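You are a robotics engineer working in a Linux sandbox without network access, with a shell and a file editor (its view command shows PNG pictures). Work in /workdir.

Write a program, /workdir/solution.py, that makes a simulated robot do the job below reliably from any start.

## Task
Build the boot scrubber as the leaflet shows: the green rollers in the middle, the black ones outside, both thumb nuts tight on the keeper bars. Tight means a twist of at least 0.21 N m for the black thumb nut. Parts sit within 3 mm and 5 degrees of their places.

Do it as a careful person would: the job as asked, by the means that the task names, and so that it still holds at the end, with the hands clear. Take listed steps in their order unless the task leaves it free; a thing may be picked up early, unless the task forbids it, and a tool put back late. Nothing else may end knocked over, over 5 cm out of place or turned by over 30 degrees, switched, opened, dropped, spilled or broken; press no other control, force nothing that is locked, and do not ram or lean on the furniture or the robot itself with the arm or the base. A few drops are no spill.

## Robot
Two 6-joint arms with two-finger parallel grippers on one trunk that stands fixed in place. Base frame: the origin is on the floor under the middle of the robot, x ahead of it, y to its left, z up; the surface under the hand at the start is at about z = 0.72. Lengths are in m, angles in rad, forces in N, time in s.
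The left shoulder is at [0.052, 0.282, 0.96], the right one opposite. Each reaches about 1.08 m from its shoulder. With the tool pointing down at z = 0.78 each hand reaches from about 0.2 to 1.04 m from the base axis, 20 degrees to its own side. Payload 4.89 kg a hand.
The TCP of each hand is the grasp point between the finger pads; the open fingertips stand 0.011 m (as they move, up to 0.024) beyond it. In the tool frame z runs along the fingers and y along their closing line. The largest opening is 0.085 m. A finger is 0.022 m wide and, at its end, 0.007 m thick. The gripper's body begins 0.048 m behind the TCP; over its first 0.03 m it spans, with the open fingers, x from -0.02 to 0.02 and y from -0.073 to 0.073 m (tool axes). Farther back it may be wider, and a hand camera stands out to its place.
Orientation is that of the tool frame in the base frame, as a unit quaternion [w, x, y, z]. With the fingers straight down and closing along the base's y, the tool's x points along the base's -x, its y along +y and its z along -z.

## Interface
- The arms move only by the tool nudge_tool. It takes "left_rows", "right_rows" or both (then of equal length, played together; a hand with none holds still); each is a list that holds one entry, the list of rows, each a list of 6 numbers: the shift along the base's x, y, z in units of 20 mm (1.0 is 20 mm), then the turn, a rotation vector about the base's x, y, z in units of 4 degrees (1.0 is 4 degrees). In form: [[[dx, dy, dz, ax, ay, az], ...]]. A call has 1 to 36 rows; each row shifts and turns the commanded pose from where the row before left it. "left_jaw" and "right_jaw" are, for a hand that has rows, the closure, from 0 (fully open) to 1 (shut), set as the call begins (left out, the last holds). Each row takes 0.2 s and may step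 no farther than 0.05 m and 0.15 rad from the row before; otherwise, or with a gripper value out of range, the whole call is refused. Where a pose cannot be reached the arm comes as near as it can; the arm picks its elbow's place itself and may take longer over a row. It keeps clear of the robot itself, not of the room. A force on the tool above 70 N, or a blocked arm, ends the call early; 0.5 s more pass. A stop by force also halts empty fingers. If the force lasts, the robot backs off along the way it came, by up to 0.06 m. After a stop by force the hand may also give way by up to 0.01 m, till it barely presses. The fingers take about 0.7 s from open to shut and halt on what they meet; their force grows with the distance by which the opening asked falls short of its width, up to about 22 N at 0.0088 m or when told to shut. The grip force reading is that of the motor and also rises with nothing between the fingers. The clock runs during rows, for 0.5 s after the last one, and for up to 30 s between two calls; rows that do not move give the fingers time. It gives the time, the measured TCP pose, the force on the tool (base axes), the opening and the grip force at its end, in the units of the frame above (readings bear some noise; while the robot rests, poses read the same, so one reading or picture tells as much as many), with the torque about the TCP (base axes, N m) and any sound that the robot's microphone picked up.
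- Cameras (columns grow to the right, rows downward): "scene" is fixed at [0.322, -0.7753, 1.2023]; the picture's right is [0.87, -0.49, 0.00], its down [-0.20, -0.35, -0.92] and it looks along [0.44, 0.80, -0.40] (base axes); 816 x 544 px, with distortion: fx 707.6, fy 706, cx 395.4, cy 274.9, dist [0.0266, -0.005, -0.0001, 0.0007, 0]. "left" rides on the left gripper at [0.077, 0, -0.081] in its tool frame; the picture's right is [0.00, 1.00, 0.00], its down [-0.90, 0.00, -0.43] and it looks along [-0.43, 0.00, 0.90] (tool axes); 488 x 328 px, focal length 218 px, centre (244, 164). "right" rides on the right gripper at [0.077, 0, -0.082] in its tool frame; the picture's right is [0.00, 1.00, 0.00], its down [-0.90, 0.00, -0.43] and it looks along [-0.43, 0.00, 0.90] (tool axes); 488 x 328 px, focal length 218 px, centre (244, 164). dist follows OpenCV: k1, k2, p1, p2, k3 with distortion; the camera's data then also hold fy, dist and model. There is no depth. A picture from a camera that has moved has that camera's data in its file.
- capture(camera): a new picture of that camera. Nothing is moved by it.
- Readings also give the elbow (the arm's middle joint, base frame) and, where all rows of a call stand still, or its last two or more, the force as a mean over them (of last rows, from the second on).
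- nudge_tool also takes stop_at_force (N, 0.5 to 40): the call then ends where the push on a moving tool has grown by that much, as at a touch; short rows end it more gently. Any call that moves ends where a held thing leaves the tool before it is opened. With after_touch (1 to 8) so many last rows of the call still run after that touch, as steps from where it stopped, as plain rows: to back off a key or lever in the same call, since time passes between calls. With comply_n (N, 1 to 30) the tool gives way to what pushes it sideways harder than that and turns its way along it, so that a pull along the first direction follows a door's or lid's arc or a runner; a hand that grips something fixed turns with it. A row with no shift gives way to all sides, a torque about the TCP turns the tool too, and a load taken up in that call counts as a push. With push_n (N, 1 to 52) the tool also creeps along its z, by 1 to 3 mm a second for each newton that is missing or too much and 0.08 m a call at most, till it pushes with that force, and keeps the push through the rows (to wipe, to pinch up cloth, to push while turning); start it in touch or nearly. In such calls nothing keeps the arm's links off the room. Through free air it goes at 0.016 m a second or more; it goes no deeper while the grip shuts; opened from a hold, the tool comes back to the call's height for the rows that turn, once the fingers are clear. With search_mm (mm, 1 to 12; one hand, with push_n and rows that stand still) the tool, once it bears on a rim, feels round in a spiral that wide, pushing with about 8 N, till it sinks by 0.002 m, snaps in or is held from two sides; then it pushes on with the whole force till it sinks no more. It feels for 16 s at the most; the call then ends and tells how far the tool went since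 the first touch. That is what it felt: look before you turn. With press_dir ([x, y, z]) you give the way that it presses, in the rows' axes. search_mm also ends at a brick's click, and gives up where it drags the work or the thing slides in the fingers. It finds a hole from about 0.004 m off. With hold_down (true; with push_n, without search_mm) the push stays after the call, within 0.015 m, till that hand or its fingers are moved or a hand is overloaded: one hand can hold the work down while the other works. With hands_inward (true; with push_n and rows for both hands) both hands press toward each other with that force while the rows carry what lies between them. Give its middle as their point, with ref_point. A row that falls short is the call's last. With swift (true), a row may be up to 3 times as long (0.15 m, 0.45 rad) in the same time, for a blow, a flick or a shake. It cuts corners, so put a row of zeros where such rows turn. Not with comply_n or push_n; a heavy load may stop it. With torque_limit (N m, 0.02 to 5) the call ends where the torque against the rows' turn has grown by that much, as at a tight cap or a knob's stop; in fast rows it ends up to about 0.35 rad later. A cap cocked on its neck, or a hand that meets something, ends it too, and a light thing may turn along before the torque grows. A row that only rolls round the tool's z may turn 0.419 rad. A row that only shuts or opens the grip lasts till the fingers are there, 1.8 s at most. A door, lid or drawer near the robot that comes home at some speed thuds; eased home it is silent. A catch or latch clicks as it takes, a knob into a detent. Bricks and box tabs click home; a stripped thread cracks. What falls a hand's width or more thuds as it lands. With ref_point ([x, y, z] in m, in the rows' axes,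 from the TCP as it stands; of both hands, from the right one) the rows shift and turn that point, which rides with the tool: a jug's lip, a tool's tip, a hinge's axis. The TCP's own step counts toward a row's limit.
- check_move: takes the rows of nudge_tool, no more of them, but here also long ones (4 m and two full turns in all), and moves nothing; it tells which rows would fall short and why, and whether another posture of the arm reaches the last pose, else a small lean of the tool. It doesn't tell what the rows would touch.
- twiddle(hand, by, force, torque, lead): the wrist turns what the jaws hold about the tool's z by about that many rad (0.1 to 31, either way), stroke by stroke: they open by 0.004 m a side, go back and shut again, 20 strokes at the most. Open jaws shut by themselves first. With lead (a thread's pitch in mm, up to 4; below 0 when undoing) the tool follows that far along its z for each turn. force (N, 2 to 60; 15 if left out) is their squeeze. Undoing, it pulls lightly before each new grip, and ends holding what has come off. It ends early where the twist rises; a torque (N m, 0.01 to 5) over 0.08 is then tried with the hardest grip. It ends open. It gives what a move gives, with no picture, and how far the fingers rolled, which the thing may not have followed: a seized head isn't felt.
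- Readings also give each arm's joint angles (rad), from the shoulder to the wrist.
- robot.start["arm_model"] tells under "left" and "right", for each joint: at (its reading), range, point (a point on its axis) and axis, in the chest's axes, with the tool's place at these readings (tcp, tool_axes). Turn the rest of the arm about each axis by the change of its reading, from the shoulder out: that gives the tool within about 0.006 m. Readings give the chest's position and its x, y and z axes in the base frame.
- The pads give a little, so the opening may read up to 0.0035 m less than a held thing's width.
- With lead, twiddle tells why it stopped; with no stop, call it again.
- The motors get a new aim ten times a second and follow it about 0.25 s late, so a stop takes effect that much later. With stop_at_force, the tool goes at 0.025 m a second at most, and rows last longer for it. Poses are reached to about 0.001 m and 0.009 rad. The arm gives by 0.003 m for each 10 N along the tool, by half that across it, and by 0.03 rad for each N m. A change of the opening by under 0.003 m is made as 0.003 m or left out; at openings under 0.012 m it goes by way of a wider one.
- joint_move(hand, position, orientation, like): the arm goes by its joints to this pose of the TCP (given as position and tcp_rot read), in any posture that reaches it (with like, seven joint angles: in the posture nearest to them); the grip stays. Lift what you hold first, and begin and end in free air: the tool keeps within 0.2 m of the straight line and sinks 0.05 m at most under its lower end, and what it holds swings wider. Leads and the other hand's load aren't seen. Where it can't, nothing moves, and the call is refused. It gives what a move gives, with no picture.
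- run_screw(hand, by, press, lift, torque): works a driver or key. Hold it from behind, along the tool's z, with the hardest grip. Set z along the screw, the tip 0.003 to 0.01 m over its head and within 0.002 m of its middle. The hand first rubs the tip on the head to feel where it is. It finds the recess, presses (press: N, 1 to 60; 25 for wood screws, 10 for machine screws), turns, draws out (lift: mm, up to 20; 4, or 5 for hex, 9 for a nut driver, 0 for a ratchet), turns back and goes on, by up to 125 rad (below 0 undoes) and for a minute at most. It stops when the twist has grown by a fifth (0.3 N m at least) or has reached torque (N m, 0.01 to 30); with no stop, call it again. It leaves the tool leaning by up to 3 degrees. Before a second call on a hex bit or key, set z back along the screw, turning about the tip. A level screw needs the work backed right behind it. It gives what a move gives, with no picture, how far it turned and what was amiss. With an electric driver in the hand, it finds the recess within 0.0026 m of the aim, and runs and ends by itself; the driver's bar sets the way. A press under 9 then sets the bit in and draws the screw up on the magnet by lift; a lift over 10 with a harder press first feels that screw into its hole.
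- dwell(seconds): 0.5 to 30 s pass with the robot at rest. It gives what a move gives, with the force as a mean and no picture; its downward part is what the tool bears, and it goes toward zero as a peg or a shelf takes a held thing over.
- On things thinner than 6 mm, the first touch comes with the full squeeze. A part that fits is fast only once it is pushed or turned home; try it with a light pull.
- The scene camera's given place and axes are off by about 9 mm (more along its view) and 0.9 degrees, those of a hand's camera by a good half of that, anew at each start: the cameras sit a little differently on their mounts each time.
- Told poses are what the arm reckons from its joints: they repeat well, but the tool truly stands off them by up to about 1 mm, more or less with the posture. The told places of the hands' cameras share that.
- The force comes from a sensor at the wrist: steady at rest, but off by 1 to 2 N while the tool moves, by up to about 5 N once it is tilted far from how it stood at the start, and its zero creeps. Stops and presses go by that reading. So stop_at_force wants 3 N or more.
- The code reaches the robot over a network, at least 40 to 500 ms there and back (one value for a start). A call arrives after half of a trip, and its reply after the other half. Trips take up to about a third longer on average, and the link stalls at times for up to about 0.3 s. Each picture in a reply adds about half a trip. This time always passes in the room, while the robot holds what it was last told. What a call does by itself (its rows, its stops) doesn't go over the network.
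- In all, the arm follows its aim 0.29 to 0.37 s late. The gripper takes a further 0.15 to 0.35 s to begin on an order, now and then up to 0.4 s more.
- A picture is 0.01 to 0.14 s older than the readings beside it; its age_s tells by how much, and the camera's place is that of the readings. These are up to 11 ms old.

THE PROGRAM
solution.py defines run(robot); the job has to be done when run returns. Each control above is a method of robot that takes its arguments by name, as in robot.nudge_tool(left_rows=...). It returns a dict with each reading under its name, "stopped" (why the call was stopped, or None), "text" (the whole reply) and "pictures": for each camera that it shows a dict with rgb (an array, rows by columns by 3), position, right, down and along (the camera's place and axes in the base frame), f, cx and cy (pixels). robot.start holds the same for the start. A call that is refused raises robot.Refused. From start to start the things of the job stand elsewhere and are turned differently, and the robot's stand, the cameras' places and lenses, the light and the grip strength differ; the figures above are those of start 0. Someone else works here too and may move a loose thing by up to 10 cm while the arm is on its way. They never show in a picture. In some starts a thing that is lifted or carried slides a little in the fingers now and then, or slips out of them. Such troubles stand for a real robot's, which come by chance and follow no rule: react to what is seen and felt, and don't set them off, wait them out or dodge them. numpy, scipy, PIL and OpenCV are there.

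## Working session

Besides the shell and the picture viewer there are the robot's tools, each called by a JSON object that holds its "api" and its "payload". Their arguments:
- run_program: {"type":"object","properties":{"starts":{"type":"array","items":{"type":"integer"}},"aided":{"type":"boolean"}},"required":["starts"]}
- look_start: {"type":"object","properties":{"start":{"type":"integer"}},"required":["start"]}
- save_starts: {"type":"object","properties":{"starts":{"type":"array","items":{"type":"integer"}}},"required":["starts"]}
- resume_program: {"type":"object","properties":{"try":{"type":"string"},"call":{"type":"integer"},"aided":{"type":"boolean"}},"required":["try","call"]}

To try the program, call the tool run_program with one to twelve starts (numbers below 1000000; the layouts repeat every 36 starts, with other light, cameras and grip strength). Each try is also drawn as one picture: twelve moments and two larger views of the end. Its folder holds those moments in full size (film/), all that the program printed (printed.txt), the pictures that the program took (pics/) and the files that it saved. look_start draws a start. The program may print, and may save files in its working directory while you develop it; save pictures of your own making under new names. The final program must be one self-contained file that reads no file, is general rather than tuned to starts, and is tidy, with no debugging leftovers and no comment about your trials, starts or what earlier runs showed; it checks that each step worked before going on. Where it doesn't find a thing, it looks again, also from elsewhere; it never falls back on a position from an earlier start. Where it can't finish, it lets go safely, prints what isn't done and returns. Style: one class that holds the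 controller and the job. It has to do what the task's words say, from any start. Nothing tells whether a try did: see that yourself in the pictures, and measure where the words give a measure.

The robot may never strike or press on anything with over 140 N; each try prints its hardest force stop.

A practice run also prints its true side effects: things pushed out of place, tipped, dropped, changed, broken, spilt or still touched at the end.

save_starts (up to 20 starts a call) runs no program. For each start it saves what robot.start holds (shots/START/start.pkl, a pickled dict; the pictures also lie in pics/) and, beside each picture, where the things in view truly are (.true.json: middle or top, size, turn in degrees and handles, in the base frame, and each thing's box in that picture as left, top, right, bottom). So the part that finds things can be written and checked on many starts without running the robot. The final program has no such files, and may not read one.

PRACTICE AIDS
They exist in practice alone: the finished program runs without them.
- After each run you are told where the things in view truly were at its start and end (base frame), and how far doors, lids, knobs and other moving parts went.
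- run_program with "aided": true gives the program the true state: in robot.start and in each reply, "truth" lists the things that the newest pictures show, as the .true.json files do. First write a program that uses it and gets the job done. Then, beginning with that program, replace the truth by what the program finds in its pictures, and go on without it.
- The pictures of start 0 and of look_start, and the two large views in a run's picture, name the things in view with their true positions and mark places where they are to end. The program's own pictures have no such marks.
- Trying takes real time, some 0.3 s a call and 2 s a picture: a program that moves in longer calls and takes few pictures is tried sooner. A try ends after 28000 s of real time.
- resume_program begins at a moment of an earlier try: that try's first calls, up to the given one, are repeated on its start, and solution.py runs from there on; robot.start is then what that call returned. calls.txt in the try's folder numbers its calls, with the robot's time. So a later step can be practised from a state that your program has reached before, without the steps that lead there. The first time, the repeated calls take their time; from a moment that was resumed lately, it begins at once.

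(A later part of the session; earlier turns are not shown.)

```bash
cd /workdir && ls && wc -l src/*.py && cat src/a_geometry.py
```

```text
__pycache__
ba.py
col.py
dev.py
devrun.py
lay.py
layouts.txt
m0.pkl
meas.py
mk.sh
mont.py
pics
prog.py
runs
shots
solution.py
src
start0
t1.py
t2.py
t3.py
t4.py
view
x0.npy
  278 src/a_geometry.py
  203 src/b_vision.py
  101 src/c_grips.py
  727 src/d_job.py
 1309 total
"""Builds the boot scrubber: green rollers, black rollers, keeper bars, thumb nuts.

Poses are 4 x 4 matrices in the robot's base frame and lengths are in metres, except
that the bounds of solids are written in millimetres. The kit's axes have their origin
on the board under the middle of the scrubber's frame, with x away from the robot.
"""
import functools
import itertools
import math
from collections import namedtuple
from types import SimpleNamespace

import cv2
import numpy as np
from numpy.linalg import inv, norm
from scipy.spatial.transform import Rotation

MM = 0.001
DEG = math.pi / 180
HANDS = ("right", "left")
UP = np.array([0.0, 0.0, 1.0])
DOWN = np.diag([-1.0, 1.0, -1.0, 1.0])      # the tool pointing down, closing along y

Solid = namedtuple("Solid", "centre half axis")
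Mark = namedtuple("Mark", "feature pieces facing", defaults=[None])
Fit = namedtuple("Fit", "change match points")


class Trouble(Exception):
    """A step did not work out."""


# ---------------------------------------------------------------------------- geometry

def shift(x=0.0, y=0.0, z=0.0):
    pose = np.eye(4)
    pose[:3, 3] = x, y, z
    return pose


def turn(x=0.0, y=0.0, z=0.0):
    """The rotation by the rotation vector (x, y, z)."""
    pose = np.eye(4)
    pose[:3, :3] = cv2.Rodrigues(np.array([x, y, z], float))[0]
    return pose


def nudge(change):
    return shift(*change[:3]) @ turn(*change[3:6])


def moved(pose, points):
    return np.asarray(points) @ pose[:3, :3].T + pose[:3, 3]


def angle_between(a, b):
    return math.atan2(norm(np.cross(a, b)), np.dot(a, b))


def swing(a, b):
    """The rotation vector of the shortest turn from direction a to direction b."""
    axis = np.cross(a, b)
    return axis / max(norm(axis), 1e-9) * angle_between(a, b)


def solid(x, y, z, axis=None):
    """The box between these bounds (mm), or the cylinder along `axis` that fills it."""
    bounds = np.sort([x, y, z], axis=1) * MM
    return Solid(bounds.mean(axis=1), (bounds[:, 1] - bounds[:, 0]) / 2, axis)


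def vertices(body, sides=24):
    if body.axis is None:
        return body.centre + body.half * np.array(list(itertools.product((-1, 1), repeat=3)))
    angles = np.arange(sides) * 2 * math.pi / sides
    ring = np.c_[np.cos(angles), np.sin(angles)] / math.cos(math.pi / sides)
    ends = (-1, 1) if body.half[body.axis] else (0,)
    return body.centre + body.half * np.vstack([np.insert(ring, body.axis, e, 1) for e in ends])


def skin(body, step):
    """Points about `step` apart on the surface of a solid."""
    lines = [np.linspace(-1, 1, math.ceil(2 * half / step) + 1) for half in body.half]
    grid = np.array(list(itertools.product(*lines)))
    grid = grid[np.abs(grid).max(axis=1) == 1]
    if body.axis is not None:
        across = [i for i in range(3) if i != body.axis]
        square = grid[:, across]
        scale = np.abs(square).max(axis=1) / np.maximum(norm(square, axis=1), 1e-9)
        grid[:, across] = square * scale[:, None]
    return body.centre + body.half * grid


def distance(body, points):
    """Signed distances of points, given in the solid's axes, from its surface."""
    local = np.abs(points - body.centre)
    if body.axis is None:
        over = local - body.half
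    else:
        a, b, c = body.axis, (body.axis + 1) % 3, (body.axis + 2) % 3
        over = np.c_[local[:, a] - body.half[a], np.hypot(local[:, b], local[:, c]) - body.half[b]]
    return norm(np.maximum(over, 0), axis=1) + np.minimum(over.max(axis=1), 0)


def clearance(obstacles, points, radii=0.0):
    """The least distance of points (or balls) from obstacles, given as (pose, solids)."""
    least = 0.05
    middle = points.mean(axis=0)
    extent = norm(points - middle, axis=1).max() + np.max(radii)
    for pose, solids in obstacles:
        local = (points - pose[:3, 3]) @ pose[:3, :3]
        centre = (middle - pose[:3, 3]) @ pose[:3, :3]
        for body in solids:
            if (np.abs(centre - body.centre) - body.half).max() < extent + least:
                least = min(least, (distance(body, local) - radii).min())
    return least


# ------------------------------------------------------------------- the kit and bench

SIDES = (-1, 1)
BENCH_Z = 0.72
BOARD_THICKNESS = 12 * MM
BOARD = solid((-155, 135), (-375, 375), (-12, 0))
BENCH = solid((-212, 400), (-640, 640), (-50, -12))
WALLS = [solid((-600, 600), (615, 700), (-50, 900)), solid((420, 500), (-800, 700), (-50, 900))]
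FRAME = ([solid((-110, 110), (-110, 110), (0, 4))]
         + [solid((-110, 110), (s * 90, s * 110), (0, 36)) for s in SIDES]
         + [solid((-3, 3), (s * 97, s * 103), (36, 62), 2) for s in SIDES]
         + [solid((r * 53, r * 59), (s * 97, s * 103), (36, 48), 2) for r in SIDES for s in SIDES])
CLEATS = ([solid((s * 110, s * 117), (-22, 22), (0, 6)) for s in SIDES]
          + [solid((-22, 22), (s * 110, s * 117), (0, 6)) for s in SIDES])
CRADLES = [solid((r * 92, r * 108), (s * 148, s * 246), (0, 26)) for r in SIDES for s in SIDES]
LEAFLET = solid((0, 60), (-210, 210), (0, 297))         # from its foot, up along the sheet
LEAFLET_PRINT = solid((0, 1), (-220, 220), (18, 310))
LEAFLET_LEAN = 26 * DEG

BRUSH = solid((-69, 69), (-18.5, 18.5), (-18.5, 18.5), 0)
COLLARS = [solid((s * 86, s * 89), (-6.5, 6.5), (-6.5, 6.5), 0) for s in SIDES]
JOURNALS = [solid((s * 89, s * 110), (-3.5, 3.5), (-3.5, 3.5), 0) for s in SIDES]
BAR = solid((-110, 110), (-10, 10), (-6, 6))
NUT_HEAD = solid((-14, 14), (-14, 14), (-5.5, 5.5), 2)
NUT_BOSS = solid((-7, 7), (-7, 7), (-10.5, -5.5), 2)
CHAMFERED_HEAD = np.vstack([vertices(solid((-r, r), (-r, r), (-z, z), 2))
                            for r, z in ((13.9, 4.3), (12.9, 5.4))])


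def holes(xs, z, radius):
    return [vertices(solid((x - radius, x + radius), (-radius, radius), (z, z), 2), 12) for x in xs]


def edges(*ends):
    """Straight edges (x0, y0, x1, y1, z in mm) whose face lies to their right from above."""
    return [np.array([(x0, y0, z), (x1, y1, z)]) * MM for x0, y0, x1, y1, z in ends]


def wall_marks(s):
    """The outer edges of the top of the frame's wall on side s, without its slots."""
    teeth = ((-106, -93), (-75, -37), (-19, 19), (37, 75), (93, 106))
    return [Mark("steel", edges(*[(s * a, s * 110, s * b, s * 110, 36) for a, b in teeth],
                                (s * 108.3, s * 108, s * 108.3, s * 92, 36),
                                (s * -108.3, s * 92, s * -108.3, s * 108, 36)))]


FLOOR_MARKS = [Mark("steel", edges(*[(s * 109.7, s * a, s * 109.7, s * b, 4)
                                     for s in SIDES for a, b in ((80, 27), (-27, -80))]))]
FRAME_MARKS = wall_marks(-1) + wall_marks(1) + FLOOR_MARKS

ROLLER = dict(
    solids=[BRUSH] + COLLARS + JOURNALS, width=37 * MM, outline=(140 * MM, 36 * MM), height=17 * MM,
    marks=[Mark("brush", [vertices(BRUSH) * (1, 0.97, 0.97)]),
           Mark("steel", [vertices(body, 12) for body in COLLARS + JOURNALS])])
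KINDS = {
    "green roller": SimpleNamespace(colour="green", **ROLLER),
    "black roller": SimpleNamespace(colour="black", **ROLLER),
    "keeper bar": SimpleNamespace(
        colour="yellow", solids=[BAR], width=20 * MM, outline=(220 * MM, 20 * MM), height=5 * MM,
        marks=[Mark("yellow", [vertices(BAR)])]
        + [Mark("hole", holes((-56, 0, 56), 6 * s, 3.5), s * UP) for s in SIDES]),
    "thumb nut": SimpleNamespace(
        colour="black", solids=[NUT_HEAD, NUT_BOSS], width=28 * MM, outline=(26 * MM, 26 * MM),
        height=5 * MM,
        marks=[Mark("dark", [CHAMFERED_HEAD, vertices(NUT_BOSS)]),
               Mark("dark", holes([0], 5.0, 3.0), UP), Mark("dark", holes([0], -10.0, 3.0), -UP)]),
}

# The places of the parts in the kit's axes, in the order of the leaflet's steps.
PLACES = {
    "far green roller": ("green roller", shift(0.028, 0, 0.031) @ turn(z=90 * DEG)),
    "near green roller": ("green roller", shift(-0.028, 0, 0.031) @ turn(z=90 * DEG)),
    "far black roller": ("black roller", shift(0.084, 0, 0.031) @ turn(z=90 * DEG)),
    "near black roller": ("black roller", shift(-0.084, 0, 0.031) @ turn(z=90 * DEG)),
    "right keeper bar": ("keeper bar", shift(0, -0.1, 0.042)),
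    "left keeper bar": ("keeper bar", shift(0, 0.1, 0.042)),
    "right thumb nut": ("thumb nut", shift(0, -0.1, 0.0585)),
    "left thumb nut": ("thumb nut", shift(0, 0.1, 0.0585)),
}


# --------------------------------------------------------------------------- the robot

FULL_OPENING = 0.0852


def fingertip(opening):
    """How far the fingertips stand beyond the TCP; their linkage swings on an arc."""
    return math.sqrt(0.0575 ** 2 - (opening / 2 - 0.0057) ** 2) - 0.033


def finger_solids(opening):
    half, tip = opening / 2 / MM, fingertip(opening) / MM
    return [body for s in SIDES for body in (
        solid((-11, 11), (s * half, s * (half + 6.5)), (tip - 38, tip)),
        solid((-7.5, 7.5), (s * (half + 6), s * (half + 13)), (tip - 45, tip - 7)),
        solid((-14, 14), (s * half, s * (half + 31)), (tip - 58, tip - 42)))]


KNUCKLES = solid((-20, 20), (-70, 70), (-80, -50))
HAND_BODY = [KNUCKLES, solid((-40, 40), (-40, 40), (-190, -66), 2),
             solid((40, 104), (-18, 18), (-118, -72)), solid((-60, -35), (-20, 20), (-145, -95))]
LINK_RADII = np.array([0.05, 0.055, 0.065, 0.055, 0.05, 0.07])


@functools.lru_cache(maxsize=None)
def hand_skin(opening_mm):
    fingers = finger_solids(min(opening_mm * MM, FULL_OPENING))
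    return np.vstack([skin(body, 8 * MM) for body in fingers]
                     + [skin(body, 16 * MM) for body in HAND_BODY])


def arm_geometry(model, chest):
    point, axis = np.array(model["point"]), np.array(model["axis"])
    return SimpleNamespace(
        shoulder=point[0] + chest, offset=(point[5] - point[0]) @ axis[1],
        upper=norm(np.cross(point[3] - point[1], axis[1])),
        fore=norm(np.cross(point[4] - point[3], axis[1])),
        link=norm(np.cross(point[6] - point[5], axis[6])),
        hand=norm(np.cross(model["tcp"] - point[5], axis[5])))


def posture(arm, tool):
    """How the arm stands with its tool at this pose: the reach it has to spare, its heading,
    the roll of its wrist, and points on its links from the wrist to the elbow."""
    wrist = tool[:3, 3] - arm.hand * tool[:3, 2]
    x, y, _ = wrist - arm.shoulder
    heading = math.atan2(y, x) - math.asin(arm.offset / max(math.hypot(x, y), 0.2))
    side = np.array([-math.sin(heading), math.cos(heading), 0.0])
    link = np.cross(tool[:3, 2], side)
    link /= max(norm(link), 1e-9)
    joint = wrist - arm.link * link
    end = joint - arm.offset * side
    span = norm(end - arm.shoulder)
    along = (end - arm.shoulder) / span
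    ahead = (arm.upper ** 2 - arm.fore ** 2 + span ** 2) / (2 * span)
    rise = math.sqrt(max(arm.upper ** 2 - ahead ** 2, 0))
    elbow = arm.shoulder + ahead * along + rise * np.cross(along, side)
    return SimpleNamespace(
        spare=arm.upper + arm.fore - span, heading=heading,
        roll=math.atan2(-tool[:3, 1] @ link, -tool[:3, 0] @ link),
        links=np.array([wrist, joint, end, 0.8 * end + 0.2 * elbow, (end + elbow) / 2, elbow]))


def way(arm, start, goal, step, turn_step):
    """Poses from start to goal on a straight line, the wrist rolling within its range."""
    ends = []
    for pose in (start, goal):
        lean = swing(UP, -pose[:3, 2])
        level = turn(*-lean) @ pose @ DOWN
        yaw = math.atan2(level[1, 0], level[0, 0])
        stand = posture(arm, pose)
        yaw += 2 * math.pi * round((stand.heading + stand.roll - yaw) / (2 * math.pi))
        ends.append(np.r_[pose[:3, 3], lean, yaw])
    change = ends[1] - ends[0]
    count = max(1, math.ceil(norm(change[:3]) / step),
                math.ceil((norm(change[3:6]) + abs(change[6])) / turn_step))
    return [nudge(v) @ turn(z=v[6]) @ DOWN for v in np.linspace(*ends, count + 1)]
```

```bash
cd /workdir && cat src/b_vision.py src/c_grips.py
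```

```text
# ------------------------------------------------------------------------------ vision

CELL = 2 * MM                       # of the maps that show the bench from above
LEAST_CONTRAST = {"steel": 0.035, "yellow": 0.025, "hole": 0.06, "dark": 0.07, "brush": 0.06}


def project(view, points):
    """The pixels of points that are given in the camera's axes."""
    return points[..., :2] / np.maximum(points[..., 2:], 0.005) * view.focal + view.centre


def sample(image, pixels):
    pixels = np.clip(pixels, -9, 9999).astype(np.float32)
    return cv2.remap(image, pixels[..., 0], pixels[..., 1], cv2.INTER_LINEAR)


def cover(view, pose, solids, margin=0):
    """The mask of the pixels that these solids cover, widened by `margin` pixels."""
    mask = np.zeros(view.rgb.shape[:2], np.uint8)
    for body in solids:
        points = moved(inv(view.camera) @ pose, skin(body, max(body.half.max() / 2, 0.004)))
        points = points[points[:, 2] > 0.01]
        if len(points) > 2:
            hull = cv2.convexHull(np.round(project(view, points)).astype(np.int32))
            cv2.fillConvexPoly(mask, hull, 1)
    return cv2.dilate(mask, np.ones((2 * margin + 1,) * 2, np.uint8)) > 0


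def masked(view, mask):
    """The same view with these pixels left out."""
    return SimpleNamespace(**{**vars(view), "free": view.free * ~mask})


def is_wood(rgb):
    red, green, blue = np.moveaxis(np.log(rgb), -1, 0)
    return (red - blue > 0.24) & (red - blue < 0.6) & (red > green) & (green > 4.2)


def colour_maps(rgb, wood):
    """Images of the features whose edges are fitted, and masks of the colours that are
    looked for. Both are relative to the board's wood, which cancels light and cast."""
    red, green, blue = np.moveaxis(rgb / wood.astype(np.float32), -1, 0)
    light, reddish, bluish = np.log(green), np.log(red / green), np.log(blue / green)
    disc = cv2.getStructuringElement(cv2.MORPH_ELLIPSE, (7, 7))
    yellow = red + green - 2 * blue
    features = {"steel": blue, "dark": -red, "yellow": 1 + yellow / (red + green + 0.6),
                "hole": -1 - np.maximum(yellow, 0),
                "brush": cv2.GaussianBlur(cv2.morphologyEx(-red, cv2.MORPH_CLOSE, disc), (0, 0), 1)}
    is_green = (reddish < -0.4) & (bluish < 0.2)
    is_blue = (reddish < -0.3) & (bluish > 0.4)
    is_yellow = (bluish < -0.6) & (reddish > -0.2)
    masks = {"green": is_green, "blue": is_blue, "yellow": is_yellow,
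             "black": np.clip((0.62 - green) / 0.26, 0, 1) * (bluish > -0.15) * ~is_green * ~is_blue,
             "white": (light > 0.22) & (bluish > 0.03)}
    return features, {name: mask.astype(np.float32) for name, mask in masks.items()}


def outline(view, pieces, to_camera):
    """Points about 3 pixels apart on the joint outline of convex pieces, with their pixels,
    the outline's inward normals there, and the share of it that each stands for."""
    rings = []
    for piece in pieces:
        pixels = project(view, moved(to_camera, piece))
        if len(piece) == 2:
            first, second = np.array([0]), np.array([1])
        else:
            first = cv2.convexHull(pixels.astype(np.float32), returnPoints=False).ravel()
            second = np.roll(first, -1)
        along = pixels[second] - pixels[first]
        length = np.maximum(norm(along, axis=1), 1e-6)
        normal = np.c_[-along[:, 1], along[:, 0]] / length[:, None]
        count = np.clip(np.round(length / 3), 1, 80).astype(int)
        edge = np.repeat(np.arange(len(count)), count)
        part = (np.arange(len(edge)) - (np.cumsum(count) - count)[edge] + 0.5) / count[edge]
        points = piece[first[edge]] + part[:, None] * (piece[second] - piece[first])[edge]
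        rings.append((points, normal[edge], np.minimum(length / count / 3, 1)[edge],
                      normal, (normal * pixels[first]).sum(axis=1)))
    points, normals, shares = (np.concatenate([ring[i] for ring in rings]) for i in range(3))
    pixels = project(view, moved(to_camera, points))
    outer = np.ones(len(points), bool)
    for *_, normal, level in rings:
        if len(normal) > 2:
            outer &= (pixels @ normal.T - level).min(axis=1) < 0.2
    return points[outer], pixels[outer], normals[outer], shares[outer]


def find_edges(view, marks, to_camera, reach):
    """Looks for the picture's edges within `reach` pixels of the marks' outlines. Returns the
    visible outline points, their normals, the levels along these at which the edges lie,
    their weights and whether an edge was there."""
    steps = np.arange(-reach - 1.5, reach + 1.6, 0.5)
    found = [(np.zeros((0, 3)), np.zeros((0, 2)), np.zeros(0), np.zeros(0), np.zeros(0, bool))]
    sight = inv(to_camera)[:3, 3]
    for mark in marks:
        if mark.facing is not None and mark.facing @ sight < 0.35 * norm(sight):
            continue
        points, pixels, normals, shares = outline(view, mark.pieces, to_camera)
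        lines = pixels[:, None] + steps[:, None] * normals[:, None]
        profile, free = sample(view.features[mark.feature], lines), sample(view.free, lines) > 0.99
        rise = profile[:, 4:] - profile[:, :-4]
        contrast = (rise / np.abs(profile[:, 4:] + profile[:, :-4] + 1e-6))[:, 1:-1]
        before, peak, after = rise[:, :-2], rise[:, 1:-1], rise[:, 2:]
        is_edge = ((peak >= before) & (peak > after) & free[:, 5:-1] & free[:, 1:-5]
                   & (contrast > LEAST_CONTRAST[mark.feature]))
        merit = is_edge * contrast * np.exp(-0.7 * (steps[3:-3] / reach) ** 2)
        best = (np.arange(len(points)), merit.argmax(axis=1))
        there = is_edge[best]
        fine = (after - before)[best] / np.maximum((2 * peak - before - after)[best], 1e-6) / 2
        levels = (pixels * normals).sum(axis=1) + there * (steps[3:-3][best[1]] + fine / 2)
        weights = np.sqrt(shares) * (0.35 if mark.feature == "brush" else 1.0)
        seen = free[:, len(steps) // 2 - 4:len(steps) // 2 + 5].all(axis=1)
        found.append([item[seen] for item in (points, normals, levels, weights, there)])
    return [np.concatenate(items) for items in zip(*found)]


def fit_edges(sights, spread, reaches):
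    """Finds the change that lays models on their edges in pictures. A sight is a view, its
    marks, and a function from the change to the model's pose in the camera's axes;
    `spread` tells how large each element of the change is expected to be."""
    spread = np.asarray(spread, float)
    state = np.zeros(len(spread))
    for reach in reaches:
        rows = []
        for view, marks, place in sights:
            points, normals, levels, weights, there = find_edges(
                view, marks, place(state * spread), reach)
            misses = np.array([
                ((project(view, moved(place((state + probe) * spread), points)) * normals).sum(1)
                 - levels) * weights for probe in np.r_[[0 * state], 0.01 * np.eye(len(state))]])
            rows.append(np.c_[misses[0], (misses[1:] - misses[0]).T / 0.01, weights ** 2, there])
        rows = np.vstack(rows)
        miss, slope, share, there = rows[:, 0], rows[:, 1:-2], rows[:, -2], rows[:, -1]
        step = np.zeros(len(state))
        for scale in np.linspace(reach / 2, max(reach / 5, 0.5), 5):
            trust = there / (1 + ((miss + slope @ step) / scale) ** 2) / scale ** 2 / 4
            step = -np.linalg.solve(slope.T * trust @ slope + np.eye(len(state)),
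                                    slope.T @ (trust * miss) + state)
        state = state + step
    close = there * np.exp(-((miss + slope @ step) / 1.0) ** 2 / 2)
    return Fit(state * spread, close @ share / max(share.sum(), 1e-6), share.sum())


def fit_pose(views, marks, pose, spread, reaches=(6, 4, 3, 2, 2)):
    """Refines a model's pose; `spread` is in mm and degrees, in the model's own axes."""
    sights = [(view, marks, lambda change, seen=inv(view.camera) @ pose: seen @ nudge(change))
              for view in views]
    fit = fit_edges(sights, np.multiply(spread, [MM] * 3 + [DEG] * 3), reaches)
    return pose @ nudge(fit.change), fit


def colour_share(views, kind, pose):
    """The share of the part's body, as far as it is in view, that has the part's colour."""
    inside = [cover(view, pose, kind.solids[:1]) * view.free for view in views]
    hits = sum((mask * view.masks[kind.colour]).sum() for mask, view in zip(inside, views))
    return hits / max(sum(mask.sum() for mask in inside), 1)


def plan_view(views, masks, origin, shape, cell=CELL):
    """A map from above of the plane of `origin`, whose rows and columns run along its x and y:
    1 where the masks show their colour, -1 where they don't, 0 where nothing is seen."""
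    rows, columns = np.indices(shape)
    points = np.dstack([rows * cell, columns * cell, 0 * rows])
    total, weight = np.zeros(shape), np.full(shape, 1e-3)
    for view, mask in zip(views, masks):
        seen = moved(inv(view.camera) @ origin, points)
        pixels = project(view, seen)
        steepness = (view.camera[2, 3] - origin[2, 3]) / norm(seen, axis=2)
        trust = sample(view.free, pixels) * steepness ** 4
        total += trust * (2 * sample(mask, pixels) - 1)
        weight += trust
    return (total / weight).astype(np.float32)


def stencil(patches, angle, cell=CELL):
    """A filter for maps, turned by `angle`: rectangles (x0, x1, y0, y1, weight), later ones
    replacing earlier ones, each with its weight spread over what is left of it."""
    size = math.ceil(max(math.hypot(max(-p[0], p[1]), max(-p[2], p[3])) for p in patches) / cell)
    rows, columns = (np.indices((2 * size + 1,) * 2) - size) * cell
    x = rows * math.cos(angle) + columns * math.sin(angle)
    y = columns * math.cos(angle) - rows * math.sin(angle)
    owner = np.zeros(x.shape, int)
    for number, (x0, x1, y0, y1, _) in enumerate(patches, 1):
        owner[(x >= x0) & (x <= x1) & (y >= y0) & (y <= y1)] = number
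    weights = np.array([0] + [patch[4] for patch in patches])
    return (weights / np.maximum(np.bincount(owner.ravel()), 1))[owner].astype(np.float32)


def matches(chart, origin, patches, angles, least, cell=CELL):
    """Yields the poses at which the patches match the map with a score of at least `least`,
    best first, each with its score."""
    scores = np.array([cv2.filter2D(chart, -1, stencil(patches, angle, cell),
                                    borderType=cv2.BORDER_CONSTANT) for angle in angles])
    best, which = scores.max(axis=0), scores.argmax(axis=0)
    rows, columns = np.indices(chart.shape)
    while best.max() >= least:
        row, column = np.unravel_index(best.argmax(), best.shape)
        angle = angles[which[row, column]]
        yield origin @ shift(row * cell, column * cell) @ turn(z=angle), float(best[row, column])
        x = ((rows - row) * math.cos(angle) + (columns - column) * math.sin(angle)) * cell
        y = ((columns - column) * math.cos(angle) - (rows - row) * math.sin(angle)) * cell
        best[(np.abs(x) < 1.5 * patches[-1][1]) & (np.abs(y) < 1.5 * patches[-1][3])] = 0


# ------------------------------------------------------------------------------- grips

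Grip = namedtuple("Grip", "cost pose width")        # the tool's pose in the part's axes
Option = namedtuple("Option", "cost tool opening note", defaults=[None])
NO_OPTION = Option(math.inf, None, None)


def grips(width, offsets, pitches, depths, roll=0.0):
    """Grips across the part's y. The offset along its x (mm), the tool's pitch (degrees) and
    how far the fingertips pass its middle (mm) each come as {value: cost}."""
    return [Grip(a + b + c, turn(x=roll) @ shift(x=offset * MM) @ turn(y=pitch * DEG)
                 @ shift(z=fingertip(width) - depth * MM) @ DOWN, width)
            for offset, a in offsets.items() for pitch, b in pitches.items()
            for depth, c in depths.items()]


def both_signs(costs):
    return {sign * value: cost for value, cost in costs.items() for sign in SIDES}


def seating_grips(kind):
    """The grips in which a part can go to its place. A roller is held toward the end on the
    camera's side, so that the camera sees that end's collar."""
    width = KINDS[kind].width
    if kind == "thumb nut":
        return grips(width, {0: 0}, both_signs({0: 0, 8: 1, 15: 3}), {6: 0, 3.5: 2})
    if kind == "keeper bar":
        return grips(width, both_signs({0: 0, 20: 2, 40: 5}), both_signs({0: 0, 10: 1, 20: 3}),
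                     {3.5: 0, 1.5: 2.5})
    return grips(width, {-22: 0, -36: 0.8, -50: 3}, both_signs({0: 0, 10: 1, 20: 3}),
                 {11: 0, 7: 1, 4: 4})


def shifting_grips(kind):
    """The wider choice of grips in which a part can be laid down elsewhere."""
    width = KINDS[kind].width
    if kind == "thumb nut":
        pitches = {0: 0, 15: 0, 25: 0, 35: 0, 45: 0, 55: 0, 70: 0, 90: 0, 110: 0, 135: 0}
        return grips(width, {0: 0}, both_signs(pitches), {6: 0, 3.5: 1, 1: 4})
    offsets = both_signs({0: 0, 25: 0.5, 50: 3, 75: 8})
    pitches = both_signs({0: 0, 12: 0.5, 24: 1})
    if kind == "keeper bar":
        on_side = [grip for s in SIDES for grip in
                   grips(12 * MM, offsets, {0: 0}, {1: 1, -2: 0, -4: 2}, s * 90 * DEG)]
        return grips(width, offsets, pitches, {3.5: 0, 1: 2.5}) + on_side
    return grips(width, both_signs({0: 0, 25: 0.5, 50: 2}), pitches, {11: 0, 7: 1, 3: 4})


def spins(kind):
    """Turns of a part in itself, which change nothing about it."""
    if kind == "thumb nut":
        return [turn(z=angle * DEG) for angle in range(0, 360, 15)]
    rolls = [0] if kind == "keeper bar" else range(-36, 37, 6)
    return [turn(z=flip) @ turn(x=roll * DEG) for flip in (0, math.pi) for roll in rolls]


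def tidied(kind, pose, ahead):
    """The same pose of a part, with its axes chosen as level and upright as its shape allows."""
    x, y, z = pose[:3, :3].T
    if kind == "thumb nut":
        y = np.cross(z, ahead) if abs(z[2]) > 0.99 else np.cross(UP, z)
        x = np.cross(y / norm(y), z)
    elif kind == "keeper bar":
        z = z if z[2] > 0 else -z
    else:
        z = UP - x[2] * x
        z = z / norm(z)
    result = pose.copy()
    result[:3, :3] = np.c_[x, np.cross(z, x), z]
    return result


def attitudes(kind):
    """The ways in which a part may lie that its outline from above doesn't tell apart."""
    if kind == "thumb nut":
        return [turn(), turn(x=math.pi)] + [turn(z=azimuth * DEG) @ turn(y=tilt * DEG)
                                            for tilt in (28, 58, 90, 125)
                                            for azimuth in range(0, 360, 45)]
    rolls = (0, 45, 90, 135) if kind == "keeper bar" else (0,)
    return [shift(z=rise) @ turn(y=pitch * DEG) @ turn(x=roll * DEG)
            for rise in (0, -10 * MM, 12 * MM, 30 * MM) for pitch in (0, -7, 7) for roll in rolls]


def resting_spots(kind):
    """Where on the board a part can be laid down, as (cost, pose in the kit's axes). It may be
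    let go at a slant from which it falls flat; a nut on its head is first stood on edge."""
    if kind == "thumb nut":
        spots = [(x, s * y) for s in SIDES for x in (-0.09, -0.03, 0.03) for y in (0.2, 0.28, 0.33)]
        slants = ((0, 0, 10.5), (3, 12, 11.8), (3, -12, 11.8), (30, 90, 14), (30, -90, 14))
        return [(cost, shift(x, y, z * MM) @ turn(z=yaw * DEG) @ turn(y=slant * DEG))
                for x, y in spots for cost, slant, z in slants for yaw in range(0, 360, 45)]
    if kind == "keeper bar":
        spots = [shift(-0.02, s * y) for s in SIDES for y in (0.275, 0.295, 0.32, 0.345)]
        spots += [shift(-0.137, y) @ turn(z=90 * DEG) for y in (-0.15, 0, 0.15)]
        slants = ((0, 0, 6), (5, 42, 11.5), (5, -42, 11.5))
        return [(cost, spot @ shift(z=z * MM) @ turn(z=flip) @ turn(x=slant * DEG))
                for spot in spots for cost, slant, z in slants for flip in (0, math.pi)]
    return [(0, shift(0, s * y, 0.0215) @ turn(z=flip))
            for s in SIDES for y in (0.166, 0.228) for flip in (0, math.pi)]
```

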